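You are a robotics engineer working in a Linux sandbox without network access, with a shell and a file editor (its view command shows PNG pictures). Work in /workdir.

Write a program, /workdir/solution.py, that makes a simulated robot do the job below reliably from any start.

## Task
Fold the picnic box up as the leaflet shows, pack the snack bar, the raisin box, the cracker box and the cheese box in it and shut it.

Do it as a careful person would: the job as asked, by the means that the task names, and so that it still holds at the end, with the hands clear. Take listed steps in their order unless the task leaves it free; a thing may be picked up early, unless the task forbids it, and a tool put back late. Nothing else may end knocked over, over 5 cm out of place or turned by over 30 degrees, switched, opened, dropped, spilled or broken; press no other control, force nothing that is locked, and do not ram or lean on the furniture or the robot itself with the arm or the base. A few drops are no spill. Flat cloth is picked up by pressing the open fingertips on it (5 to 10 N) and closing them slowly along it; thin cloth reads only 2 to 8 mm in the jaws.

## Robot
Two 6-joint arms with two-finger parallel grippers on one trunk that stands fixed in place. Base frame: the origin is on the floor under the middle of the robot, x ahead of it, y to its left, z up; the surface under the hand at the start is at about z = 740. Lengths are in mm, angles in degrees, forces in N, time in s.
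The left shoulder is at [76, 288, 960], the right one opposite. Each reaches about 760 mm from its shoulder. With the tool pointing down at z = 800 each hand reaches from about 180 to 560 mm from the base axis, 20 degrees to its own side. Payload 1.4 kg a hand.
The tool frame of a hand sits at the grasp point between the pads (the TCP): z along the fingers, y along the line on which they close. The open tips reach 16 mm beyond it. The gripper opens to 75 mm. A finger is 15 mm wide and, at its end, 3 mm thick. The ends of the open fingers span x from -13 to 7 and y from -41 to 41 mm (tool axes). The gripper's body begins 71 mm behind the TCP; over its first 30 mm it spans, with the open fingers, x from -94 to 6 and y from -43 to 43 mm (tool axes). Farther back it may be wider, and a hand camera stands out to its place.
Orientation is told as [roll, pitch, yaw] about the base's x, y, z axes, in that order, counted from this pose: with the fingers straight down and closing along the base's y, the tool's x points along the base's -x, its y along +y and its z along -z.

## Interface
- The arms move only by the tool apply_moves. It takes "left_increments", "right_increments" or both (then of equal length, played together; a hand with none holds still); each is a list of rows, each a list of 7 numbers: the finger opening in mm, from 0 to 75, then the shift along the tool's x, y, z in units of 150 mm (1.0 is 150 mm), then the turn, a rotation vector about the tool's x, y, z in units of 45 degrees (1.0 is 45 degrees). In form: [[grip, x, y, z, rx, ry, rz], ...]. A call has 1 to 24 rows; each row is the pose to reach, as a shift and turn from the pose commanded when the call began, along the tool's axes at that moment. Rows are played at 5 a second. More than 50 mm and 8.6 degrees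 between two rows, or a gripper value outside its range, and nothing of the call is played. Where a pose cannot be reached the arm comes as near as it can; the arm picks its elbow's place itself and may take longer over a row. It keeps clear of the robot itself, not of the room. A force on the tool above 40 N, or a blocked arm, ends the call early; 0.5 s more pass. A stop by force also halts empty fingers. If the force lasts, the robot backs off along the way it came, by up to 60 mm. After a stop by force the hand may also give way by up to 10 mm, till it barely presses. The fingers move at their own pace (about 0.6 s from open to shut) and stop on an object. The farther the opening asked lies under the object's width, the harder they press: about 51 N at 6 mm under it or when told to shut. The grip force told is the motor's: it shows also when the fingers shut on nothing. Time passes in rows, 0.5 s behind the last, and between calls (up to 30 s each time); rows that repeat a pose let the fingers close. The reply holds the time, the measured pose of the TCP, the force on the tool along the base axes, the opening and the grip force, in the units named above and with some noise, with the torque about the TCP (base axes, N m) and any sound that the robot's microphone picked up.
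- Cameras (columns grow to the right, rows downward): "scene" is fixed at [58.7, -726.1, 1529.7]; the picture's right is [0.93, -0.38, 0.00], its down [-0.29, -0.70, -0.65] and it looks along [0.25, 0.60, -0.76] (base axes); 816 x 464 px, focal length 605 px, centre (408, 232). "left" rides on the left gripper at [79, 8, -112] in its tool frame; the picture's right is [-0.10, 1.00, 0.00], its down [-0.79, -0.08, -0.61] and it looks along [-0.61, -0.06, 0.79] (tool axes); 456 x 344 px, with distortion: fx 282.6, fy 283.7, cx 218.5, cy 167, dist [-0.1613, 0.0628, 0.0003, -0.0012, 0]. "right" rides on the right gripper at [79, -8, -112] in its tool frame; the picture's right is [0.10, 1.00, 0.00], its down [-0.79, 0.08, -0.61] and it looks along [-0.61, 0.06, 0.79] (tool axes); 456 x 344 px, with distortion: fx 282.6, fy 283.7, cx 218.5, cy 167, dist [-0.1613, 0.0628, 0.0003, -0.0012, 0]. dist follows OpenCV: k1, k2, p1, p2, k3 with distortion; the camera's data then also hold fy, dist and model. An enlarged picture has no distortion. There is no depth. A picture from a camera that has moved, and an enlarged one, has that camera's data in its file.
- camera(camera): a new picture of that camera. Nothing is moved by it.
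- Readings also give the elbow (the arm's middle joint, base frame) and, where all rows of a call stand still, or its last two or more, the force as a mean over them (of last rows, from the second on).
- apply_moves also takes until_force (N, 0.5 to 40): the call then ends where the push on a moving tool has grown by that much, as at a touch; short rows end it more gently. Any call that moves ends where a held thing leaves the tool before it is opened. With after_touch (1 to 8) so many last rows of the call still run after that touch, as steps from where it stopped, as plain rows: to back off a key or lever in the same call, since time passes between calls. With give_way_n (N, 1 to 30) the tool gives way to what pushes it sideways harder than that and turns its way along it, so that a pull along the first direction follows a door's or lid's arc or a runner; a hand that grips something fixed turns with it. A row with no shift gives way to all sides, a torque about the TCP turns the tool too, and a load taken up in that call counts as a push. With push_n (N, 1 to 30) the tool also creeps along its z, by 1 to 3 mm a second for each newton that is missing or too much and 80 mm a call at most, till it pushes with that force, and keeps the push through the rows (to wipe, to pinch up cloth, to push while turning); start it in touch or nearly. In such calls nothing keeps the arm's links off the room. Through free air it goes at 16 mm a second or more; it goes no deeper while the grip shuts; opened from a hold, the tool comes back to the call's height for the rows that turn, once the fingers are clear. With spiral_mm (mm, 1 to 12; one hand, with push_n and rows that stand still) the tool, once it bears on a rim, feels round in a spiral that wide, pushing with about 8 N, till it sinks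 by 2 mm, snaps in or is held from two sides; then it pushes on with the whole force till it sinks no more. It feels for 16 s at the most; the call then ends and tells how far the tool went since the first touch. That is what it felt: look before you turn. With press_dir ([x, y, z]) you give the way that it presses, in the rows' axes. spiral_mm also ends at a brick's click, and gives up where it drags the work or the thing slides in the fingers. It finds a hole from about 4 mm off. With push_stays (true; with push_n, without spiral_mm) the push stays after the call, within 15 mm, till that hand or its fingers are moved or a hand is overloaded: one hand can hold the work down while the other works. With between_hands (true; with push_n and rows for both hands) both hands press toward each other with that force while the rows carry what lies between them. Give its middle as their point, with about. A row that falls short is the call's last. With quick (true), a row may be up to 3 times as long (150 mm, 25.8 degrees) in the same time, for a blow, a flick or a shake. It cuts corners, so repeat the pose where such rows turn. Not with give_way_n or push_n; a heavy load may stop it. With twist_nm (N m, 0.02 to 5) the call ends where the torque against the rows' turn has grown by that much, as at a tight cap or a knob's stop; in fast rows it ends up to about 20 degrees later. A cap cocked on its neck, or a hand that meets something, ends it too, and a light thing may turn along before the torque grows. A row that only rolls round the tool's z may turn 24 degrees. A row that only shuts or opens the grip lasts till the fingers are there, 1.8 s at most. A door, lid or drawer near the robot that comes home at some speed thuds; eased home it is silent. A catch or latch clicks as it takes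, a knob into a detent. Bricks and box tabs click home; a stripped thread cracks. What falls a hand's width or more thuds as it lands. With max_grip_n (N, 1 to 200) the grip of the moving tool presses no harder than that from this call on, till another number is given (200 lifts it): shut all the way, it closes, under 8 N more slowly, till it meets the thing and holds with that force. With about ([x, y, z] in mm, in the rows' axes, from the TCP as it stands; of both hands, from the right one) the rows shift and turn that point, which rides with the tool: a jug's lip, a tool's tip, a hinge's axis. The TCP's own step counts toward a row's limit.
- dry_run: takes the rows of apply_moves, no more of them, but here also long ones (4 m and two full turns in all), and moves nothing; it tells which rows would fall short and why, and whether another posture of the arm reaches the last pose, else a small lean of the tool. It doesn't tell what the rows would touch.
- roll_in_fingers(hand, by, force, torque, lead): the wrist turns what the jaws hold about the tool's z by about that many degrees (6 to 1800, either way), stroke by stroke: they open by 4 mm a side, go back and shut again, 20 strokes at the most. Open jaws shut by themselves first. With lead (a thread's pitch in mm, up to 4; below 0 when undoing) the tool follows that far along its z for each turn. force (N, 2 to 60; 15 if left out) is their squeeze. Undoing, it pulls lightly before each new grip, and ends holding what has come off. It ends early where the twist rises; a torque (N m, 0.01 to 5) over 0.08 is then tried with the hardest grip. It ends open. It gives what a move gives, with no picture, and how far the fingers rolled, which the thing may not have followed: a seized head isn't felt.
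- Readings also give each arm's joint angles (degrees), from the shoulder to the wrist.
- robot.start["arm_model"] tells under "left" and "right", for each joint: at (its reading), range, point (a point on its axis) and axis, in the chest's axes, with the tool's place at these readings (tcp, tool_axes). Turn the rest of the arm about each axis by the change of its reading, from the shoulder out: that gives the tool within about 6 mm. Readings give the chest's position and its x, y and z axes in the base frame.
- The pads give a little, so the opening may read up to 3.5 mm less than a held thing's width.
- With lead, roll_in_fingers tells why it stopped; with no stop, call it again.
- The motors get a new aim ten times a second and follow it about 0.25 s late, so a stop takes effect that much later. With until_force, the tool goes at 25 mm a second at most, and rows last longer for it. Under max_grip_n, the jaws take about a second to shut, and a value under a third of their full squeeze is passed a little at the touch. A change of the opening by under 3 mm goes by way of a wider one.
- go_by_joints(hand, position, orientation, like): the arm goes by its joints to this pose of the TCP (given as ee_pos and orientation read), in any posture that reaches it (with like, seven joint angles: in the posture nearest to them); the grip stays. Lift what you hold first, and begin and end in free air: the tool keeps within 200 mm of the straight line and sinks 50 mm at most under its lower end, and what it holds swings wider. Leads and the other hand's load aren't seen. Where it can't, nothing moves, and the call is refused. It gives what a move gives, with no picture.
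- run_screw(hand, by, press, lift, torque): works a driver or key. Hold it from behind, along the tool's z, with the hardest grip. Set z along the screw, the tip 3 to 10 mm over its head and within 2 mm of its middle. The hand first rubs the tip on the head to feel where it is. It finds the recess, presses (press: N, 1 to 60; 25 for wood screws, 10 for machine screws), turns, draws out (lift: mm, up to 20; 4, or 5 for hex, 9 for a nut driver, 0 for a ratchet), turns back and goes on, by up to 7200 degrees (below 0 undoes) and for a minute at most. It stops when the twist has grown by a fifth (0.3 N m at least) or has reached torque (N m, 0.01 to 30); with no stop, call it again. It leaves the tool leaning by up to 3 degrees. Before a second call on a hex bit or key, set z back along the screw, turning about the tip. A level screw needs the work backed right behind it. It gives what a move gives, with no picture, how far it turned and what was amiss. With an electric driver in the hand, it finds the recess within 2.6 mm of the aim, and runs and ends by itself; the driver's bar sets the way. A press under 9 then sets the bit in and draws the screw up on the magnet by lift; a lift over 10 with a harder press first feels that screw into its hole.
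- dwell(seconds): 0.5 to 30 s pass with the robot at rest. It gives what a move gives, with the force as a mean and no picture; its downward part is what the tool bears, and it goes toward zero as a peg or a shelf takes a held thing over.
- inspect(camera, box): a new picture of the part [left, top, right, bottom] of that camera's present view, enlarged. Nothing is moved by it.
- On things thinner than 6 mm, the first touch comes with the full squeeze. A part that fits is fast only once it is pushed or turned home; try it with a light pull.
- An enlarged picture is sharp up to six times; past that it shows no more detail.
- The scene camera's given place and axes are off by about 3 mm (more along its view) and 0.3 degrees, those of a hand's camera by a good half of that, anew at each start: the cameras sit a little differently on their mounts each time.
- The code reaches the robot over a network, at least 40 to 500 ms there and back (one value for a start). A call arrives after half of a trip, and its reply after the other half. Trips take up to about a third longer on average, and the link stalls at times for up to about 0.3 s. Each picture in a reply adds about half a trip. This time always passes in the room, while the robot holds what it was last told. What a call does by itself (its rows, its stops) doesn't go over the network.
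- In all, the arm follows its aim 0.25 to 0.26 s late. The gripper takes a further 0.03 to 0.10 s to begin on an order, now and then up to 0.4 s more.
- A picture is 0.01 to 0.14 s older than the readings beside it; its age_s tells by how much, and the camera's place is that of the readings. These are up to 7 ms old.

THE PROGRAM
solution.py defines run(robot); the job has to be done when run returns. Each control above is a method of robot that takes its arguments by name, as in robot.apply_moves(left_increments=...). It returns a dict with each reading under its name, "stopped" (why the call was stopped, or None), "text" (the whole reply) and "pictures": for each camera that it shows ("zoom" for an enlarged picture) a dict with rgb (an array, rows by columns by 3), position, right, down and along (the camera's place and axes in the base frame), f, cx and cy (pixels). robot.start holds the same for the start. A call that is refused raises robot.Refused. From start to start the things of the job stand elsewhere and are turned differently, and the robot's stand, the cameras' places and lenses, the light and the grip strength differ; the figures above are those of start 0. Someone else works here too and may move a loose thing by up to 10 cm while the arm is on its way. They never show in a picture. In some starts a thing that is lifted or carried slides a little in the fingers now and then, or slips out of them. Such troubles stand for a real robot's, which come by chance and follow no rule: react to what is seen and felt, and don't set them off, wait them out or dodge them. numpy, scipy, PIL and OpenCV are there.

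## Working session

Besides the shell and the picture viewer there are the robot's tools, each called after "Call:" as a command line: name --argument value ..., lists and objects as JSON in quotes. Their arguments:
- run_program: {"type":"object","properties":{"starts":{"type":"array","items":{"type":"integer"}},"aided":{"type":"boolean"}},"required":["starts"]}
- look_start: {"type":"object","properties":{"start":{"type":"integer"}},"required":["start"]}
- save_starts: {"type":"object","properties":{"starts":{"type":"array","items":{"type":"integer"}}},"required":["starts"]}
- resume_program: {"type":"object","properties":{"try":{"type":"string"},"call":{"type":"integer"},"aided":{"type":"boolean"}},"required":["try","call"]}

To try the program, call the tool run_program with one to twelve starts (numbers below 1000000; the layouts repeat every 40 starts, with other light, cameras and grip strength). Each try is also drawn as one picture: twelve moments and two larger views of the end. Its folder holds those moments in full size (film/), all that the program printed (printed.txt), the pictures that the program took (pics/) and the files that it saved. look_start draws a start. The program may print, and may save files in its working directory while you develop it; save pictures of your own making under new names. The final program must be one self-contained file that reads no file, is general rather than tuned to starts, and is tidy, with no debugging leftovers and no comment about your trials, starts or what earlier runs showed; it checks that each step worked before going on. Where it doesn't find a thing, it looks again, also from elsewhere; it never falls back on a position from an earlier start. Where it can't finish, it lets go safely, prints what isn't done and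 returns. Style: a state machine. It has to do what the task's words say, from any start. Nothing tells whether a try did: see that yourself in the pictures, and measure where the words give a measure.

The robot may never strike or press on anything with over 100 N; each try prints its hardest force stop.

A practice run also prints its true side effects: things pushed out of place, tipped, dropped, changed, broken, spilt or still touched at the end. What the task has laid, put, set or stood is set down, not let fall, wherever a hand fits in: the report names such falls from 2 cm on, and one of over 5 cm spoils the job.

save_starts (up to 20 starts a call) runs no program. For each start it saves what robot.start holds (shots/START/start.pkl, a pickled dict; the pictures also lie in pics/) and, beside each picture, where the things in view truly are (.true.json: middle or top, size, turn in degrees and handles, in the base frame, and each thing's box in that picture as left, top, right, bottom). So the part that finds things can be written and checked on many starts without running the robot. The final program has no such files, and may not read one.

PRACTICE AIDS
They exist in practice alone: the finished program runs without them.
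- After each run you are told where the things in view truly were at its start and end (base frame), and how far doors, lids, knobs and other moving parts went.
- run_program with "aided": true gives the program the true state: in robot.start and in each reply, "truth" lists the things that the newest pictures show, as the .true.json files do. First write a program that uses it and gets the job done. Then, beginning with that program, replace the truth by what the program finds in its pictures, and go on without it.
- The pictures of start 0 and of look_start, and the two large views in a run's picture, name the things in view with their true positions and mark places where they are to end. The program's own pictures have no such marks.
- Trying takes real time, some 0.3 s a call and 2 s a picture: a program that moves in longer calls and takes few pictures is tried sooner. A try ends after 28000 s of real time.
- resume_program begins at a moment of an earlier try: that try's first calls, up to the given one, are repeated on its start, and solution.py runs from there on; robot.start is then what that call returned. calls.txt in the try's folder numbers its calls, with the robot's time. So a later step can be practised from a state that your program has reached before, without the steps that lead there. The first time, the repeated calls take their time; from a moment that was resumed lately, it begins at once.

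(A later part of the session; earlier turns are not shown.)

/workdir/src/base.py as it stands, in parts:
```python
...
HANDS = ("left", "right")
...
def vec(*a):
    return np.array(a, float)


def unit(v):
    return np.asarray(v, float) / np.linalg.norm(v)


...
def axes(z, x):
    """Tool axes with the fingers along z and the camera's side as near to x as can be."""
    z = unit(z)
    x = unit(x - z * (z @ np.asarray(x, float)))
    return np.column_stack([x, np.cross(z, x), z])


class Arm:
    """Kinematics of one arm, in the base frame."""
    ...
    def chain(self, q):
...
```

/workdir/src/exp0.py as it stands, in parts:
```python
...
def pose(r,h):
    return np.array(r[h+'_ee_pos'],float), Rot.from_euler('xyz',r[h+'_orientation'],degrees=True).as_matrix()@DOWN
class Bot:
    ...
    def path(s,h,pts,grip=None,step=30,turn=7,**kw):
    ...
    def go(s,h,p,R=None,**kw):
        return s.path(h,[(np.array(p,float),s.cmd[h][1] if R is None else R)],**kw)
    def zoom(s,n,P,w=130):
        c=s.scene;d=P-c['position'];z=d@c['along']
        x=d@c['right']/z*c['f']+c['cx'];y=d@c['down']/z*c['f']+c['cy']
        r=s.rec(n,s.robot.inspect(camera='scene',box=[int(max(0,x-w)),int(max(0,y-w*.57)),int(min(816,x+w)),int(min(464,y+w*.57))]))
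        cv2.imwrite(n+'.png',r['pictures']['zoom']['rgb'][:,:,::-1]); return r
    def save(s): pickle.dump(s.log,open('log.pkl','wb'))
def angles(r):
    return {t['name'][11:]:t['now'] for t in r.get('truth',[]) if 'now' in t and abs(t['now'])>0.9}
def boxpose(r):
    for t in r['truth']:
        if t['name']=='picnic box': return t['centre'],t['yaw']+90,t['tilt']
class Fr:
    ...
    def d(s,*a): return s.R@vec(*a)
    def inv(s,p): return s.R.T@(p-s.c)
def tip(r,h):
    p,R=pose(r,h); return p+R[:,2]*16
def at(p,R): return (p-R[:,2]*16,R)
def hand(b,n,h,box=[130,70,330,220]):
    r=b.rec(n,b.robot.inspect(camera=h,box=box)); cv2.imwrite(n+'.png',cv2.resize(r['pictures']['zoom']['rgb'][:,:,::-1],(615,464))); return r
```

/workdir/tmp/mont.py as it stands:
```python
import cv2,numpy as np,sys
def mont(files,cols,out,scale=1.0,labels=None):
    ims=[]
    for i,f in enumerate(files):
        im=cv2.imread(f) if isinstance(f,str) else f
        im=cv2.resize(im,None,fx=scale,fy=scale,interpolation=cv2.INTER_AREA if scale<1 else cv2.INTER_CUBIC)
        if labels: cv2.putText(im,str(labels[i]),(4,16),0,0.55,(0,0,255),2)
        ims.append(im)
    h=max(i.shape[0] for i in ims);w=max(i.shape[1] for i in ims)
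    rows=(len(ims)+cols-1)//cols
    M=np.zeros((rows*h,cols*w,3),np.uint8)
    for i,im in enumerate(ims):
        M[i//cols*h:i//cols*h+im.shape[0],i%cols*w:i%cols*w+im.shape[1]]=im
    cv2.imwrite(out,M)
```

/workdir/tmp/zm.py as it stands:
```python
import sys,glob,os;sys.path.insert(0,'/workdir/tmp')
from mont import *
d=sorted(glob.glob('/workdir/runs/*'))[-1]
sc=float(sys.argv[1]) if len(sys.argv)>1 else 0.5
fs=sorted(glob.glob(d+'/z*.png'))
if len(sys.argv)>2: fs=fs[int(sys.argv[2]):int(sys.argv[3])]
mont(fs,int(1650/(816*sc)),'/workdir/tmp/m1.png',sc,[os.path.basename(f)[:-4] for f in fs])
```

Call:
run_program --starts '[36]' --aided true

```text
start 36: the program ran to its end; ended at 69 s after 31 calls; force stops 0; side effects: picnic is still touched; picture: runs/013_start36/film.png
truly, at the start (base frame, mm): picnic box middle [418.0, 38.0, 741.0], turned -93.0 degrees; snack bar middle [623.0, 368.0, 750.0], turned 67.0 degrees; picnic box inside top [422.0, 38.0, 743.0], turned -93.0 degrees; raisin box middle [390.0, 379.0, 768.0], turned -180.0 degrees; cracker box middle [508.0, -349.0, 768.0], turned -51.0 degrees; cheese box middle [389.0, -328.0, 765.0], turned 152.0 degrees; picnic box left outer wall middle [425.0, 178.0, 741.0], turned to 0.0 degrees (shut 90.0, open 0.0); picnic box left wall top middle [427.0, 212.0, 741.0], turned to 0.0 degrees (shut 90.0, open 0.0); picnic box left front ear middle [328.0, 177.0, 741.0], turned to -0.0 degrees (shut 90.0, open 0.0); picnic box left inner wall middle [429.0, 247.0, 741.0], turned to 0.0 degrees (shut 90.0, open 0.0); picnic box left back ear middle [522.0, 168.0, 741.0], turned to 0.0 degrees (shut 90.0, open 0.0); picnic box front wall middle [321.0, 43.0, 741.0],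 turned to 0.0 degrees (shut 90.0, open 0.0); picnic box right front ear middle [315.0, -92.0, 741.0], turned to -0.0 degrees (shut 90.0, open 0.0); picnic box back wall middle [516.0, 33.0, 741.0], turned to -0.0 degrees (shut 90.0, open 0.0); picnic box right outer wall middle [411.0, -102.0, 741.0], turned to 0.0 degrees (shut 90.0, open 0.0); picnic box right wall top middle [409.0, -137.0, 741.0], turned to 0.0 degrees (shut 90.0, open 0.0)
truly, at the end (base frame, mm): picnic box middle [424.0, 34.0, 741.0], turned -90.0 degrees; snack bar middle [623.0, 368.0, 750.0], turned 67.0 degrees; picnic box inside top [428.0, 34.0, 743.0], turned -90.0 degrees; raisin box middle [390.0, 379.0, 768.0], turned -180.0 degrees; cracker box middle [508.0, -349.0, 768.0], turned -51.0 degrees; cheese box middle [389.0, -328.0, 765.0], turned 152.0 degrees; picnic box left outer wall middle [423.0, 174.0, 741.0], turned to 0.0 degrees (shut 90.0, open 0.0); picnic box front wall middle [327.0, 33.0, 742.0], turned to 0.0 degrees (shut 90.0, open 0.0); picnic box left back ear middle [520.0, 170.0, 742.0], turned to 0.0 degrees (shut 90.0, open 0.0); picnic box left wall top middle [423.0, 209.0, 742.0], turned to -0.0 degrees (shut 90.0, open 0.0); picnic box right front ear middle [329.0, -101.0, 742.0], turned to -0.0 degrees (shut 90.0, open 0.0); picnic box back wall middle [523.0, 35.0, 741.0], turned to 0.0 degrees (shut 90.0, open 0.0); picnic box left front ear middle [327.0, 168.0, 742.0], turned to 0.0 degrees (shut 90.0, open 0.0); picnic box left inner wall middle [423.0, 243.0, 742.0], turned to -0.0 degrees (shut 90.0, open 0.0); picnic box right outer wall middle [425.0, -106.0, 742.0], turned to 0.1 degrees (shut 90.0, open 0.0); picnic box right wall top middle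 [426.0, -141.0, 742.0], turned to -0.0 degrees (shut 90.0, open 0.0)
truly, parts that move: picnic box left outer wall turns from 90 (shut) to 0 (open) degrees: 0 at the start, 0 to 0 on the way, 0 at the end; picnic box left wall top turns from 90 (shut) to 0 (open) degrees: 0 at the start, 0 to 0 on the way, -0 at the end; picnic box left front ear turns from 90 (shut) to 0 (open) degrees: -0 at the start, -0 to -0 on the way, 0 at the end; picnic box left inner wall turns from 90 (shut) to 0 (open) degrees: 0 at the start, 0 to 0 on the way, -0 at the end; picnic box left back ear turns from 90 (shut) to 0 (open) degrees: 0 at the start, 0 to 0 on the way, 0 at the end; picnic box front wall turns from 90 (shut) to 0 (open) degrees: 0 at the start, 0 to 0.2 on the way, 0 at the end; picnic box right front ear turns from 90 (shut) to 0 (open) degrees: -0 at the start, -0 to -0 on the way, -0 at the end; picnic box back wall turns from 90 (shut) to 0 (open) degrees: -0 at the start, -0 to -0 on the way, 0 at the end
stopped in row 5 (left hand): the force on the tool changed by as much as was asked; the commanded pose now lies on the row's line, as far along as the tool got [21.2297843  71.56478118  0.79100597] [2.4, -0.4, 1.7]
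[20.1096637  70.8277546  -1.18424428] [1.1, 2.9, 14.0]
down [-140.1, -49.9, -0.4] [-1.7, -1.1, 13.5] {}
hover [-139.6, -49.6, 1.1] [-2.0, -2.7, 2.2] {}
in [-128.2, -55.5, 1.1] [-5.3, -3.1, 0.7] {}
10 [-114.4, -49.8, 8.6] [-2.3, -2.4, 1.3] {}
20 [-112.1, -49.3, 17.5] [-4.2, -3.5, 0.7] {}
30 [-108.2, -49.7, 24.6] [-3.8, -3.6, 1.0] {}
40 [-103.3, -48.9, 32.0] [-5.3, -4.8, 1.2] {}
50 [-89.1, -36.6, 34.2] [-17.9, -13.9, 6.2] {}
off [-119.0, -51.2, 60.7] [5.3, 3.5, -0.8] {}
under [-111.5, -49.9, 5.3] [-2.5, -4.3, 1.4] {}
push30 [-107.0, -50.0, 21.1] [0.8, 3.8, -2.3] {}
off [-110.0, -49.8, 7.7] [0.6, 0.1, 2.0] {}
push60 [-91.6, -49.4, 37.4] [-0.8, -1.2, -1.2] {}
off [-111.1, -48.7, 6.4] [0.1, -1.2, 2.5] {}
push90 [-69.1, -49.1, 46.8] [-3.2, -3.9, 1.5] {}
off [-108.1, -48.6, 22.4] [1.9, 1.6, 0.2] {}
push105 [-57.8, -48.9, 46.9] [-3.8, -4.8, 2.0] {}
off [-100.2, -48.4, 31.8] [-0.6, 0.2, 1.2] {}
push120 [-45.8, -50.1, 43.4] [-2.9, -3.0, 1.5] {}
off [-91.5, -50.3, 39.3] [2.8, 3.3, -1.6] {}
push135 [-36.4, -49.7, 36.3] [-3.0, -3.5, 1.3] {}
off [-80.5, -50.4, 43.4] [1.8, 2.7, -1.1] {}
later [-80.7, -50.6, 43.6] [1.0, 1.7, -0.2] {}
```

```bash
cd /workdir; python3 tmp/zm.py 0.5
```

```text
(no output)
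```

View /workdir/tmp/m1.png

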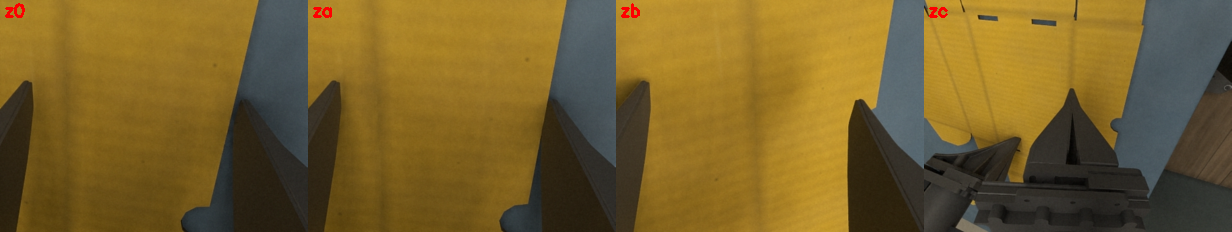

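```bash
cd /workdir
cat > src/e1.py <<'E'
def run(robot):
    b=Bot(robot); b.scene=robot.start['pictures']['scene']; F=Fr(robot.start)
    G=75
    def ft(p,R): return p+16*R[:,2]+R[:,1]*G/2
    def show(n,h='right'):
        print(n,F.inv(ft(*pose(b.r,h))).round(1).tolist(),np.round(b.r[h+'_wrist_force']),{k[:10]:v for k,v in angles(b.r).items()},boxpose(b.r)[0][:2])
    RL=axes(F.d(-0.1,0,-1),F.d(-1,0.6,0))
    b.path('left',[at(F.p(50,40,100),RL),at(F.p(50,40,12),RL)],grip=75)
    b.path('left',[at(F.p(50,40,-12),RL)],step=3); print(F.inv(tip(b.r,'left')),b.r['left_wrist_force'])
    F=Fr(b.r); F.c[0]-=8
    def P(th,rad,tilt,off=0):
        R=axes(F.d(np.tan(np.radians(tilt)),0,-1),F.d(0,-1,0))
        t=np.radians(th)
        p=F.p(-66.5-rad*np.cos(t)-off*np.sin(t),-45,1.5+rad*np.sin(t)-off*np.cos(t))
        return (p-16*R[:,2]-R[:,1]*G/2,R)
    T=15
    b.path('right',[P(0,68,T,-100),P(0,68,T,-10)],grip=G)
    b.path('right',[P(0,68,T,7)],step=3); show('down')
    dz=F.inv(ft(*pose(b.r,'right')))[2]; F.c[2]+=dz
    b.path('right',[P(0,68,T,1.5)],step=3); show('hover')
    b.path('right',[P(0,48,T,2)],step=2); show('in')
    hand(b,'za','right')
    for th in [5,12,20,30]:
        b.path('right',[P(th,48,T-th*0.3,2)],step=3); show(th)
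    hand(b,'zb','right')
    b.path('right',[P(30,80,T,1.5)],step=5); show('off')
    T=35
    b.path('right',[P(2,80,T,0),P(0,70,T,1),P(1,55,T,1),P(20,45,T,1)],step=4); show('under')
    G=0
    b.path('right',[P(20,45,T,1)],grip=0)
    for th in [30,60,90,105,120,135]:
        b.path('right',[P(a,45,25,3) for a in range(th-30,th+1,10)],step=10); show(f'push{th}')
        b.path('right',[P(a,45,25,3) for a in range(th,max(0,th-61),-10)],step=10); show('off')
    b.r=robot.dwell(seconds=20); show('later')
    hand(b,'zc','right',[0,0,456,344])
    b.save()
E
cat src/base.py src/exp0.py src/e1.py > solution.py
```

```text
(no output)
```

Call:
run_program --starts '[36]' --aided true

```text
start 36: the program ran to its end; ended at 57 s after 30 calls; force stops 0; side effects: none; picture: runs/014_start36/film.png
truly, at the start (base frame, mm): picnic box middle [418.0, 38.0, 741.0], turned -93.0 degrees; snack bar middle [623.0, 368.0, 750.0], turned 67.0 degrees; picnic box inside top [422.0, 38.0, 743.0], turned -93.0 degrees; raisin box middle [390.0, 379.0, 768.0], turned -180.0 degrees; cracker box middle [508.0, -349.0, 768.0], turned -51.0 degrees; cheese box middle [389.0, -328.0, 765.0], turned 152.0 degrees; picnic box left outer wall middle [425.0, 178.0, 741.0], turned to 0.0 degrees (shut 90.0, open 0.0); picnic box left wall top middle [427.0, 212.0, 741.0], turned to 0.0 degrees (shut 90.0, open 0.0); picnic box left front ear middle [328.0, 177.0, 741.0], turned to -0.0 degrees (shut 90.0, open 0.0); picnic box left inner wall middle [429.0, 247.0, 741.0], turned to 0.0 degrees (shut 90.0, open 0.0); picnic box left back ear middle [522.0, 168.0, 741.0], turned to 0.0 degrees (shut 90.0, open 0.0); picnic box front wall middle [321.0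, 43.0, 741.0], turned to 0.0 degrees (shut 90.0, open 0.0); picnic box right front ear middle [315.0, -92.0, 741.0], turned to -0.0 degrees (shut 90.0, open 0.0); picnic box back wall middle [516.0, 33.0, 741.0], turned to -0.0 degrees (shut 90.0, open 0.0); picnic box right outer wall middle [411.0, -102.0, 741.0], turned to 0.0 degrees (shut 90.0, open 0.0); picnic box right wall top middle [409.0, -137.0, 741.0], turned to 0.0 degrees (shut 90.0, open 0.0)
truly, at the end (base frame, mm): picnic box middle [418.0, 38.0, 742.0], turned -93.0 degrees; picnic box inside top [422.0, 38.0, 743.0], turned -93.0 degrees; raisin box middle [390.0, 379.0, 768.0], turned -180.0 degrees; cracker box middle [508.0, -349.0, 768.0], turned -51.0 degrees; cheese box middle [389.0, -328.0, 765.0], turned 152.0 degrees; picnic box back wall middle [516.0, 34.0, 742.0], turned to 0.0 degrees (shut 90.0, open 0.0); picnic box left back ear middle [521.0, 168.0, 742.0], turned to 0.0 degrees (shut 90.0, open 0.0); picnic box left outer wall middle [425.0, 178.0, 742.0], turned to 0.0 degrees (shut 90.0, open 0.0); picnic box left wall top middle [426.0, 213.0, 742.0], turned to -0.0 degrees (shut 90.0, open 0.0); picnic box lid middle [612.0, 29.0, 742.0], turned to -0.0 degrees (shut 90.0, open 0.0); picnic box left lid wing middle [619.0, 149.0, 742.0], turned to 0.0 degrees (shut 90.0, open 0.0); picnic box left inner wall middle [428.0, 247.0, 742.0], turned to -0.0 degrees (shut 90.0, open 0.0); picnic box front wall middle [320.0, 43.0, 742.0], turned to -0.0 degrees (shut 90.0, open 0.0); picnic box left front ear middle [328.0, 178.0, 742.0], turned to 0.0 degrees (shut 90.0, open 0.0); picnic box right back ear middle [508.0, -101.0, 742.0], turned to 0.0 degrees (shut 90.0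, open 0.0); picnic box right outer wall middle [411.0, -101.0, 742.0], turned to 0.0 degrees (shut 90.0, open 0.0)
truly, parts that move: picnic box left outer wall turns from 90 (shut) to 0 (open) degrees: 0 at the start, 0 to 0 on the way, 0 at the end; picnic box left wall top turns from 90 (shut) to 0 (open) degrees: 0 at the start, 0 to 0 on the way, -0 at the end; picnic box left front ear turns from 90 (shut) to 0 (open) degrees: -0 at the start, -0 to -0 on the way, 0 at the end; picnic box left inner wall turns from 90 (shut) to 0 (open) degrees: 0 at the start, 0 to 0 on the way, -0 at the end; picnic box left back ear turns from 90 (shut) to 0 (open) degrees: 0 at the start, 0 to 0 on the way, 0 at the end; picnic box front wall turns from 90 (shut) to 0 (open) degrees: 0 at the start, 0 to 0 on the way, -0 at the end; picnic box right front ear turns from 90 (shut) to 0 (open) degrees: -0 at the start, -0 to -0 on the way, -0 at the end; picnic box back wall turns from 90 (shut) to 0 (open) degrees: -0 at the start, -0 to 0.1 on the way, 0 at the end
 4. -17.   9.] {} [418.0, 38.0]
STOP  ['row 3 (row 3: the arm would meet the other arm; short by 5.0 mm and 3.0 degrees)']
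30 [-138.3, -65.8, 1.4] [  4. -18.   7.] {} [418.0, 38.0]
STOP stopped in row 4 (right hand): the arm was blocked (forearm  ['row 4 (row 4: the arm would meet the other arm; short by 5.0 mm and 3.0 degrees)']
off [-135.4, -75.4, 9.7] [ 7. -2.  4.] {} [418.0, 38.0]
STOP stopped in row 5 (right hand): the arm was blocked (forearm  []
under [-120.5, -79.9, 8.0] [ 7. -8. -2.] {} [418.0, 38.0]
STOP stopped in row 3 (right hand): the arm was blocked (forearm  []
STOP  ['row 3 (row 3: the arm would meet the other arm; short by 11.0 mm and 5.0 degrees)']
push30 [-71.3, -88.7, 19.1] [ 20. -18.   6.] {} [418.0, 38.0]
STOP  ['row 1 (row 1: the arm would meet the other arm; short by 9.0 mm and 4.0 degrees)']
off [-71.3, -88.6, 19.1] [ 20. -17.   5.] {} [418.0, 38.0]
STOP  ['row 1 (row 1: the arm would meet the other arm; short by 10.0 mm and 4.0 degrees)']
push60 [-71.3, -88.5, 19.1] [ 20. -18.   5.] {} [418.0, 38.0]
STOP stopped in row 2 (right hand): the arm was blocked (forearm  []
off [-66.1, -90.4, 20.5] [10. -2.  1.] {} [418.0, 38.0]
STOP stopped in row 4 (right hand): the arm was blocked (forearm  ['row 4 (row 4: the arm would meet the other arm; short by 6.0 mm and 2.0 degrees)']
push90 [-61.1, -89.9, 35.0] [11. -4.  3.] {} [418.0, 38.0]
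STOP  ['row 3 (row 3: the arm would meet the other arm; short by 5.0 mm and 2.0 degrees)']
off [-62.1, -81.9, 46.0] [ 14. -23.   4.] {} [418.0, 38.0]
STOP  ['row 1 (row 1: the arm would meet the other arm; short by 8.0 mm and 2.0 degrees)']
push105 [-61.9, -77.6, 47.9] [ 12. -20.   5.] {} [418.0, 38.0]
STOP  ['row 1 (row 1: the arm would meet the other arm; short by 8.0 mm and 2.0 degrees)']
off [-61.8, -77.3, 48.0] [ 12. -20.   6.] {} [418.0, 38.0]
STOP  ['row 1 (row 1: the arm would meet the other arm; short by 8.0 mm and 2.0 degrees)']
push120 [-61.8, -77.0, 47.9] [ 12. -20.   6.] {} [418.0, 38.0]
STOP  ['row 1 (row 1: the arm would meet the other arm; short by 9.0 mm and 2.0 degrees)']
off [-61.7, -76.7, 48.0] [ 11. -19.   5.] {} [418.0, 38.0]
STOP  ['row 1 (row 1: the arm would meet the other arm; short by 8.0 mm and 2.0 degrees)']
push135 [-61.7, -76.5, 48.0] [ 11. -19.   6.] {} [418.0, 38.0]
STOP  ['row 1 (row 1: the arm would meet the other arm; short by 8.0 mm and 2.0 degrees)']
off [-61.7, -76.4, 47.9] [ 12. -18.   5.] {} [418.0, 38.0]
later [-61.7, -74.8, 48.2] [ 12. -16.   6.] {} [418.0, 38.0]
```

```bash
cd /workdir
cat > src/e1.py <<'E'
def run(robot):
    b=Bot(robot); b.scene=robot.start['pictures']['scene']; F=Fr(robot.start)
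    G=75
    def ft(p,R): return p+16*R[:,2]+R[:,1]*G/2
    def show(n,h='left'):
        a=angles(b.r); print(n,F.inv(ft(*pose(b.r,h))).round()[1:],np.round(b.r[h+'_wrist_force'])[1:],[a.get('left '+k,0) for k in ['outer wall','wall top','inner wall']])
    RL=axes(F.d(0,0.3,-1),F.d(-1,0,0))
    b.path('right',[at(F.p(0,-50,100),RL),at(F.p(0,-50,15),RL)],grip=0)
    b.path('right',[at(F.p(0,-50,-5),RL)],step=3)
    hand(b,'za','left',[0,0,456,344]); F=Fr(b.r)
    tilt=15
    R=axes(F.d(0,-np.tan(np.radians(tilt)),-1),F.d(-1,0,0))
    def P(*a): return (F.p(*a)-16*R[:,2]-R[:,1]*G/2,R)
    b.path('left',[P(0,243,50),P(0,243,10)],grip=G)
    b.path('left',[P(0,243,-3),P(0,243,-0.5),P(0,226,0)],step=2); show('in')
    for v,z in [(222,12),(220,20),(224,8)]:
        b.path('left',[P(0,v,z)],step=3); show('up')
    b.path('left',[P(0,243,4)],step=3); show('off')
    R=axes(F.d(0,-0.7,-1),F.d(-1,0,0))
    b.path('left',[P(0,246,6),P(0,243,-2),P(0,243,0),P(0,226,0.5),P(0,222,10)],step=3); show('in2')
    for v,z in [(215,20),(190,25)]:
        b.path('left',[P(0,v,z)],step=4); show('up')
    hand(b,'zc','left',[0,0,456,344])
    b.path('left',[P(0,240,10)],step=5); show('off')
    G=0
    b.path('left',[P(0,255,10),P(0,250,3),P(0,220,3)],step=5,grip=0); show('shut')
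    for v,z in [(150,25),(125,40),(110,45),(98,45),(88,42),(78,35)]:
        b.path('left',[P(0,v,z)],step=10); show('push')
        b.path('left',[P(0,v+60,z)],step=10); show('off')
    b.r=robot.dwell(seconds=20); show('later')
    b.zoom('zd',F.p(0,90,30),w=130)
    b.save()
E
cat src/base.py src/exp0.py src/e1.py > solution.py
```

```text
(no output)
```

Call:
run_program --starts '[0]' --aided true

```text
start 0: the program ran to its end; ended at 77 s after 29 calls; force stops 1, the hardest at 43 N; side effects: picnic is still touched; picture: runs/015_start0/film.png
truly, at the start (base frame, mm): picnic box middle [345.0, -52.0, 741.0], turned -88.0 degrees; snack bar middle [372.0, 305.0, 750.0], turned 10.0 degrees; picnic box inside top [349.0, -52.0, 743.0], turned -88.0 degrees; cracker box middle [448.0, -316.0, 768.0], turned -113.0 degrees; cheese box middle [322.0, -456.0, 765.0], turned -31.0 degrees; picnic box left outer wall middle [341.0, 88.0, 741.0], turned to 0.0 degrees (shut 90.0, open 0.0); picnic box right inner wall middle [351.0, -261.0, 741.0], turned to 0.0 degrees (shut 90.0, open 0.0); picnic box left wall top middle [340.0, 123.0, 741.0], turned to 0.0 degrees (shut 90.0, open 0.0); picnic box right wall top middle [350.0, -227.0, 741.0], turned to 0.0 degrees (shut 90.0, open 0.0); picnic box left inner wall middle [339.0, 157.0, 741.0], turned to 0.0 degrees (shut 90.0, open 0.0); picnic box left front ear middle [245.0, 80.0, 741.0], turned to -0.0 degrees (shut 90.0, open 0.0); picnic box right outer wall middle [349.0, -192.0, 741.0], turned to 0.0 degrees (shut 90.0, open 0.0); picnic box right front ear middle [253.0, -189.0, 741.0], turned to -0.0 degrees (shut 90.0, open 0.0); picnic box left back ear middle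 [438.0, 86.0, 741.0], turned to 0.0 degrees (shut 90.0, open 0.0); picnic box right back ear middle [446.0, -184.0, 741.0], turned to 0.0 degrees (shut 90.0, open 0.0); picnic box front wall middle [248.0, -55.0, 741.0], turned to 0.0 degrees (shut 90.0, open 0.0)
truly, at the end (base frame, mm): picnic box middle [345.0, -62.0, 741.0], turned -88.0 degrees; snack bar middle [372.0, 305.0, 750.0], turned 10.0 degrees; picnic box inside top [349.0, -62.0, 743.0], turned -88.0 degrees; raisin box middle [223.0, 159.0, 768.0], turned -116.0 degrees; cracker box middle [448.0, -316.0, 768.0], turned -113.0 degrees; cheese box middle [322.0, -456.0, 765.0], turned -31.0 degrees; picnic box left wall top middle [340.0, 113.0, 742.0], turned to 0.5 degrees (shut 90.0, open 0.0); picnic box left outer wall middle [341.0, 78.0, 742.0], turned to 0.6 degrees (shut 90.0, open 0.0); picnic box left inner wall middle [339.0, 147.0, 743.0], turned to 0.6 degrees (shut 90.0, open 0.0); picnic box right outer wall middle [349.0, -202.0, 742.0], turned to 0.2 degrees (shut 90.0, open 0.0); picnic box left back ear middle [438.0, 75.0, 742.0], turned to 0.0 degrees (shut 90.0, open 0.0); picnic box left front ear middle [244.0, 70.0, 742.0], turned to 0.2 degrees (shut 90.0, open 0.0); picnic box back wall middle [443.0, -59.0, 742.0], turned to 0.0 degrees (shut 90.0, open 0.0); picnic box front wall middle [247.0, -65.0, 742.0], turned to 0.2 degrees (shut 90.0, open 0.0); picnic box right wall top middle [350.0, -237.0, 742.0], turned to -0.1 degrees (shut 90.0, open 0.0); picnic box right back ear middle [446.0, -194.0, 742.0], turned to 0.2 degrees (shut 90.0, open 0.0)
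truly, parts that move: picnic box left outer wall turns from 90 (shut) to 0 (open) degrees: 0 at the start, 0 to 6.8 on the way, 0.6 at the end; picnic box right inner wall turns from 90 (shut) to 0 (open) degrees: 0 at the start, -0.1 to 0 on the way, -0.1 at the end; picnic box left wall top turns from 90 (shut) to 0 (open) degrees: 0 at the start, 0 to 12.4 on the way, 0.5 at the end; picnic box right wall top turns from 90 (shut) to 0 (open) degrees: 0 at the start, -0.1 to 0 on the way, -0.1 at the end; picnic box left inner wall turns from 90 (shut) to 0 (open) degrees: 0 at the start, 0 to 13.2 on the way, 0.6 at the end; picnic box left front ear turns from 90 (shut) to 0 (open) degrees: -0 at the start, -0 to 0.2 on the way, 0.2 at the end; picnic box right outer wall turns from 90 (shut) to 0 (open) degrees: 0 at the start, 0 to 0.2 on the way, 0.2 at the end; picnic box right front ear turns from 90 (shut) to 0 (open) degrees: -0 at the start, -0 to 0.2 on the way, 0.2 at the end
in [234.  -0.] [4. 1.] [0, 0, 0]
up [233.  10.] [ 4. -2.] [2.8, 1.5, 1.3]
up [232.  17.] [ 5. -1.] [4.2, 3.4, 3.1]
up [234.   8.] [1. 1.] [1.3, 2.4, 2.4]
off [244.   4.] [-1. -1.] [0, 1.3, 1.3]
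in2 [233.   4.] [ 6. -2.] [1.8, 1.3, 1.3]
up [226.  15.] [ 4. -1.] [6.8, 4.8, 4.3]
up [220.  14.] [14.  3.] [0, 12.4, 13.2]
off [241.  10.] [-0.  1.] [0, 1.0, 1.1]
shut [236.   0.] [20. 18.] [0, 0, 0]
STOP stopped in row 4 (left hand): the force on the tool passed i []
push [235.   1.] [1. 5.] [0, 0, 0]
off [210.  24.] [-0. -2.] [0, 0, 0]
push [125.  40.] [1. 2.] [0, 0, 0]
off [185.  38.] [-1. -1.] [0, 0, 0]
push [109.  46.] [1. 0.] [0, 0, 0]
off [169.  43.] [ 0. -1.] [0, 0, 0]
push [97. 47.] [0. 0.] [0, 0, 0]
off [158.  45.] [-1.  1.] [0, 0, 0]
push [87. 43.] [1. 1.] [0, 0, 0]
off [148.  43.] [ 1. -2.] [0, 0, 0]
push [78. 37.] [1. 2.] [0, 0, 0]
off [137.  34.] [-1. -1.] [0, 0, 0]
later [137.  34.] [ 0. -1.] [0, 0, 0]
```

```bash
cd /workdir
cat > src/e1.py <<'E'
def run(robot):
    b=Bot(robot); b.scene=robot.start['pictures']['scene']; F=Fr(robot.start)
    G=75
    def show(n,h='left'):
        a=angles(b.r); print(n,F.inv(tip(b.r,h)).round(1)[1:],np.round(b.r[h+'_wrist_force'])[1:],b.r[h+'_opening'],b.r[h+'_finger_force'],[a.get('left '+k,0) for k in ['outer wall','wall top','inner wall']],boxpose(b.r)[0][1])
    b.go('right',b.cmd['right'][0]+[0,-100,50])
    hand(b,'za','left',[0,0,456,344]); F=Fr(b.r)
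    def P(th,dz,A=163):
        R=axes(F.d(0,np.tan(np.radians(th)),-1),F.d(-1,0,0))
        return (F.p(0,A,3+dz)-16*R[:,2]+R[:,1]*36.5,R)
    b.path('left',[P(-2,50),P(-2,10)],grip=G)
    b.path('left',[P(-2,-10)],step=2); show('down')
    hand(b,'zb','left',[100,40,360,240])
    b.path('left',[P(-2,-10)]*3,grip=0,max_grip_n=6); show('shut')
    hand(b,'zc','left',[100,40,360,240])
    for th in [5,15,30,45,60]:
        b.path('left',[P(th,-9)],turn=3); show(th)
    hand(b,'zd','left',[100,40,360,240])
    b.path('left',[P(60,-9)]*2,grip=75); show('open')
    p,R=P(60,-9); b.go('left',p-R[:,2]*50,step=8); show('off')
    b.r=robot.dwell(seconds=10); show('later')
    hand(b,'ze','left',[0,0,456,344])
    b.save()
E
cat src/base.py src/exp0.py src/e1.py > solution.py
```

```text
(no output)
```

Call:
run_program --starts '[0]' --aided true

```text
start 0: the program ran to its end; ended at 33 s after 17 calls; force stops 0; side effects: picnic left side is still touched; picnic left roll is still touched; picture: runs/016_start0/film.png
truly, at the start (base frame, mm): picnic box middle [345.0, -52.0, 741.0], turned -88.0 degrees; snack bar middle [372.0, 305.0, 750.0], turned 10.0 degrees; picnic box inside top [349.0, -52.0, 743.0], turned -88.0 degrees; cracker box middle [448.0, -316.0, 768.0], turned -113.0 degrees; cheese box middle [322.0, -456.0, 765.0], turned -31.0 degrees; picnic box left outer wall middle [341.0, 88.0, 741.0], turned to 0.0 degrees (shut 90.0, open 0.0); picnic box right inner wall middle [351.0, -261.0, 741.0], turned to 0.0 degrees (shut 90.0, open 0.0); picnic box left wall top middle [340.0, 123.0, 741.0], turned to 0.0 degrees (shut 90.0, open 0.0); picnic box right wall top middle [350.0, -227.0, 741.0], turned to 0.0 degrees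 (shut 90.0, open 0.0); picnic box left inner wall middle [339.0, 157.0, 741.0], turned to 0.0 degrees (shut 90.0, open 0.0); picnic box left front ear middle [245.0, 80.0, 741.0], turned to -0.0 degrees (shut 90.0, open 0.0); picnic box right outer wall middle [349.0, -192.0, 741.0], turned to 0.0 degrees (shut 90.0, open 0.0); picnic box right front ear middle [253.0, -189.0, 741.0], turned to -0.0 degrees (shut 90.0, open 0.0); picnic box left back ear middle [438.0, 86.0, 741.0], turned to 0.0 degrees (shut 90.0, open 0.0); picnic box right back ear middle [446.0, -184.0, 741.0], turned to 0.0 degrees (shut 90.0, open 0.0); picnic box front wall middle [248.0, -55.0, 741.0], turned to 0.0 degrees (shut 90.0, open 0.0)
truly, at the end (base frame, mm): picnic box middle [345.0, -51.0, 742.0], turned -89.0 degrees; snack bar middle [372.0, 305.0, 750.0], turned 10.0 degrees; picnic box inside top [349.0, -51.0, 743.0], turned -89.0 degrees; cracker box middle [448.0, -316.0, 768.0], turned -113.0 degrees; cheese box middle [322.0, -456.0, 765.0], turned -31.0 degrees; picnic box left wall top middle [342.0, 124.0, 742.0], turned to 2.6 degrees (shut 90.0, open 0.0); picnic box left inner wall middle [342.0, 158.0, 742.0], turned to -1.1 degrees (shut 90.0, open 0.0); picnic box left outer wall middle [343.0, 89.0, 741.0], turned to -0.1 degrees (shut 90.0, open 0.0); picnic box left back ear middle [440.0, 85.0, 742.0], turned to 0.0 degrees (shut 90.0, open 0.0); picnic box left front ear middle [246.0, 82.0, 742.0], turned to 0.0 degrees (shut 90.0, open 0.0); picnic box left lid wing middle [539.0, 73.0, 742.0], turned to 0.1 degrees (shut 90.0, open 0.0); picnic box back wall middle [443.0, -50.0, 742.0], turned to 0.0 degrees (shut 90.0, open 0.0); picnic box front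 wall middle [247.0, -53.0, 742.0], turned to 0.0 degrees (shut 90.0, open 0.0); picnic box lid middle [540.0, -48.0, 741.0], turned to 0.0 degrees (shut 90.0, open 0.0); picnic box right inner wall middle [349.0, -260.0, 742.0], turned to -0.0 degrees (shut 90.0, open 0.0); picnic box right wall top middle [348.0, -226.0, 742.0], turned to 0.0 degrees (shut 90.0, open 0.0)
truly, parts that move: picnic box left outer wall turns from 90 (shut) to 0 (open) degrees: 0 at the start, -0.1 to 0 on the way, -0.1 at the end; picnic box right inner wall turns from 90 (shut) to 0 (open) degrees: 0 at the start, 0 to 0 on the way, -0 at the end; picnic box left wall top turns from 90 (shut) to 0 (open) degrees: 0 at the start, 0 to 10.2 on the way, 2.6 at the end; picnic box right wall top turns from 90 (shut) to 0 (open) degrees: 0 at the start, 0 to 0 on the way, 0 at the end; picnic box left inner wall turns from 90 (shut) to 0 (open) degrees: 0 at the start, -1.1 to 10.2 on the way, -1.1 at the end; picnic box left front ear turns from 90 (shut) to 0 (open) degrees: -0 at the start, -0 to -0 on the way, 0 at the end; picnic box right outer wall turns from 90 (shut) to 0 (open) degrees: 0 at the start, 0 to 0 on the way, 0 at the end; picnic box right front ear turns from 90 (shut) to 0 (open) degrees: -0 at the start, -0 to -0 on the way, -0 at the end
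down [ 1.993e+02 -1.000e-01] [ 6. 23.] 74.5 0.1 [0, 1.0, 0] -52.0
shut [198.2  -0.7] [ 5. 24.] 73.0 7.1 [0, 1.0, 0] -52.0
5 [197.9   4.5] [ 4. 17.] 72.5 6.0 [0, 4.7, 4.4] -52.0
15 [197.7  10.6] [-1. 17.] 69.2 5.9 [0, 10.2, 10.2] -52.0
30 [195.4  18.4] [ 1. 10.] 57.8 0.0 [0, 1.2, -1.1] -52.0
45 [188.1  19.3] [5. 3.] 27.2 0.1 [0, 1.2, -1.1] -49.0
STOP  ['row 3 (row 3: joint 4 at its end (1 is at the shoulder); short by 4.0 mm and 5.0 degrees)']
60 [187.2  21. ] [-3. -2.] 1.0 0.0 [0, 1.2, -1.1] -49.0
STOP  ['row 1 (row 1: joint 4 at its end (1 is at the shoulder); short by 4.0 mm and 5.0 degrees)']
open [193.8  32.4] [-1. 10.] 74.0 0.1 [0, 2.6, -1.1] -50.0
STOP  ['row 1 (row 1: joint 4 at its end (1 is at the shoulder); short by 5.0 mm and 0.0 degrees)']
off [192.5  32.1] [16. 14.] 73.5 0.1 [0, 2.6, -1.1] -51.0
later [192.3  32.1] [12. 13.] 73.5 0.0 [0, 2.6, -1.1] -51.0
```

```bash
cd /workdir; python3 tmp/zm.py 0.5 1 5
```

```text
(no output)
```

View /workdir/tmp/m1.png

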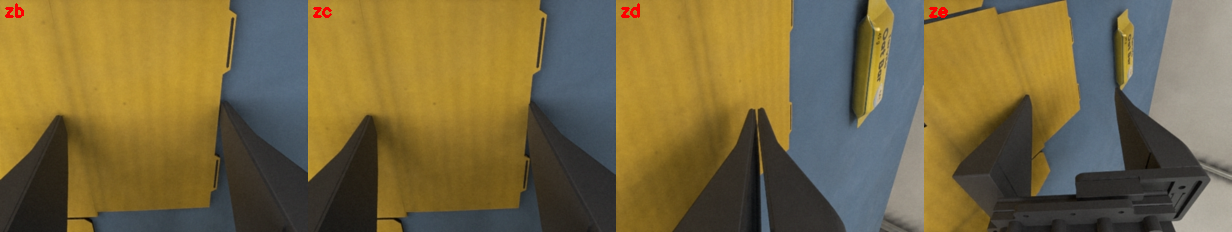

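```bash
cd /workdir
cat > src/geo.py <<'E'


def hand_points(hand, grip):
    """Balls (x, y, z, radius) that cover a gripper, in its tool frame."""
    out = [(-43, 0, z, 31) for z in (-110, -135, -160)]
    out += [(79, 8 if hand == "left" else -8, -112, 20), (45, 0, -115, 8), (15, 0, -118, 8), (-80, 0, -100, 18)]
    out += [(x, y, -80, 11) for x in (-84, -55, -28, -3) for y in (-35, 0, 35)]
    for s in (-1, 1):
        for x, y, z, r in ((-1, 1, 13, 3), (0, 2, 2, 4), (-13, 2, 2, 4), (-2, 5, -15, 6), (-29, 5, -15, 6), (-4, 9, -35, 9),
                           (-25, 9, -35, 9), (-45, 9, -35, 9), (-7, 14, -58, 12), (-35, 14, -58, 12), (-62, 14, -58, 12), (-88, 14, -62, 11)):
            out.append((x, s * (y + grip / 2), z, r))
    return np.array(out, float)


def arm_balls(arm, q, hand, grip):
    """Balls (x, y, z, radius) that cover a whole arm at these joint angles."""
    p, R, P, D = arm.chain(q)
    shoulder, elbow, wrist = P[1], P[2], P[3]
    along = unit(wrist - elbow)
    knee = elbow + 14 * along + 58 * np.cross(along, D[2])
    out = [np.r_[shoulder + (elbow - shoulder) * t, 36] for t in (0.2, 0.4, 0.6, 0.8)]
    out += [np.r_[elbow, 50], np.r_[knee, 45], np.r_[wrist, 44]]
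    out += [np.r_[knee + (wrist - knee) * t, 35] for t in (0.2, 0.4, 0.6, 0.8)]
    centre = p + R @ vec(-43, 0, -167)
    out += [np.r_[P[4] + unit(P[4] - centre) * d, 35] for d in (0, 25)] + [np.r_[(wrist + P[4]) / 2, 36]]
    h = hand_points(hand, grip)
    return np.vstack([out, np.column_stack([h[:, :3] @ R.T + p, h[:, 3]])])


def gap(a, b):
    return (np.linalg.norm(a[:, None, :3] - b[None, :, :3], axis=2) - a[:, None, 3] - b[None, :, 3]).min()


def stand_gap(balls):
    """Distance of these balls from the robot's own platform and mast."""
    d = np.maximum(np.abs(balls[:, :3] - vec(35, 0, 835)) - vec(120, 445, 27), 0)
    mast = np.hypot(balls[:, 0] + 40, balls[:, 1]) - 45
    return (np.minimum(np.linalg.norm(d, axis=1), mast) - balls[:, 3]).min()
E
cat > tmp/chk.py <<'E'
import sys,pickle,glob;sys.path.insert(0,'/workdir/tmp')
exec(open('/workdir/src/base.py').read()+open('/workdir/src/geo.py').read()+open('/workdir/src/exp0.py').read())
S0=pickle.load(open('/workdir/shots/0/start.pkl','rb'))
ARM={h:Arm(S0,h) for h in HANDS}
def proj(c,P):
    d=np.atleast_2d(P)-c['position'];z=d@c['along'];return np.c_[d@c['right']/z*c['f']+c['cx'],d@c['down']/z*c['f']+c['cy']],z
def jq(r,h): return np.array(r[h+'_joint angles'])[[0,1,3,4,5,6]]
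E
python3 - <<'E'
exec(open('tmp/chk.py').read())
from mont import mont
ims=[]
for i in (23,20):
    s=pickle.load(open(f'shots/{i}/start.pkl','rb'));c=s['pictures']['scene'];im=c['rgb'][:,:,::-1].copy()
    for h in HANDS:
        B=arm_balls(Arm(s,h),jq(s,h),h,75);uv,z=proj(c,B[:,:3])
        for (x,y),zz,r in zip(uv,z,B[:,3]): cv2.circle(im,(int(x),int(y)),int(r/zz*c['f']),(0,0,255),1)
    ims.append(im[:,:560])
mont(ims,2,'tmp/m1.png',1.3)
L=pickle.load(open(glob.glob('runs/014*')[0]+'/log.pkl','rb'))
print([round(gap(*[arm_balls(ARM[h],jq(r,h),h,r[h+'_opening']) for h in HANDS])) for n,r,c in L if n=='move'])
L=pickle.load(open(glob.glob('runs/011*')[0]+'/log.pkl','rb'))
print([round(stand_gap(arm_balls(ARM['right'],jq(r,'right'),'right',r['right_opening'])[4:])) for n,r,c in L if n=='move'])
E
```

```text
[122, 121, 122, 46, 46, 46, 46, 46, 43, 43, 44, 49, 47, 52, 47, 47, 47, 49, 50, 47, 47, 47, 47, 47, 47, 47]
[183, 18, 18, 18, 30, 46, 60, 71, 86, 94, 72, 31, 44, 32, 70, 32, 90, 46, 97, 57, 105, 70, 111, 81]
```

View /workdir/tmp/m1.png

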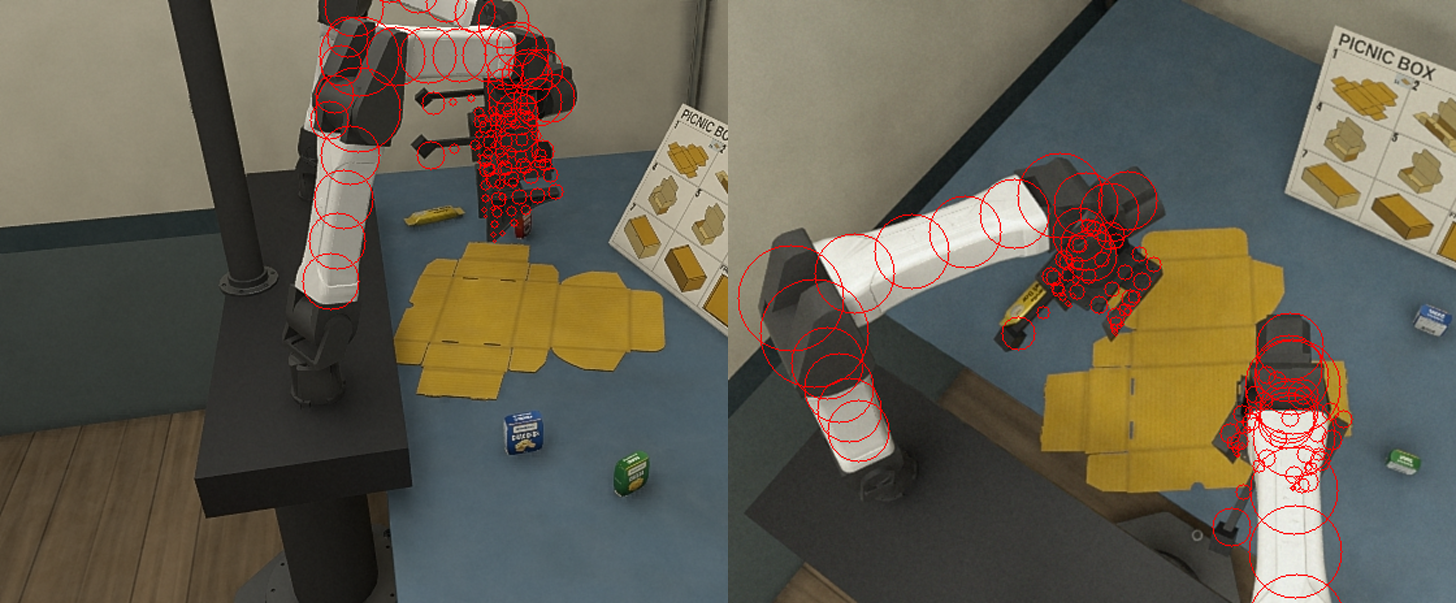

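```bash
cd /workdir && python3 - <<'E'
exec(open('tmp/chk.py').read())
from mont import mont
d=glob.glob('runs/014*')[0]
L=pickle.load(open(d+'/log.pkl','rb'))
print([r['stopped'] for n,r,c in L if r['stopped']][0])
r=[r for n,r,c in L if n=='move'][8]
A,B=[arm_balls(ARM[h],jq(r,h),h,r[h+'_opening']) for h in HANDS]
D=np.linalg.norm(A[:,None,:3]-B[None,:,:3],axis=2)-A[:,None,3]-B[None,:,3]
for k in np.argsort(D.ravel())[:4]: print(np.unravel_index(k,D.shape),D.ravel()[k].round())
for h in HANDS: print(jq(r,h),r[h+'_ee_pos'],ARM[h].chain(jq(r,h))[0].round())
fs=sorted(glob.glob(d+'/film/*'));im=cv2.imread(fs[5]);print(im.shape)
cv2.imwrite('tmp/m1.png',im)
L=pickle.load(open(glob.glob('runs/011*')[0]+'/log.pkl','rb'))
r=L[13][1];B=arm_balls(ARM['right'],jq(r,'right'),'right',0)
print(np.argsort([stand_gap(b[None]) for b in B])[:5],np.sort([stand_gap(b[None]) for b in B])[:5].round())
E
```

```text
stopped in row 4 (right hand): the arm was blocked (forearm on the other arm); the commanded pose is now the measured one
(np.int64(7), np.int64(12)) 43.0
(np.int64(5), np.int64(12)) 44.0
(np.int64(4), np.int64(56)) 47.0
(np.int64(8), np.int64(12)) 53.0
[28.  80.7 24.5 79.8 86.6 -5.2] [470.3, 75.3, 760.7] [471.  75. 761.]
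[51.6 23.1 85.9 67.  98.7  2.3] [294.3, -42.0, 938.9] [294. -42. 939.]
(400, 640, 3)
[23 26 29 32 55] [31. 32. 33. 34. 47.]
```

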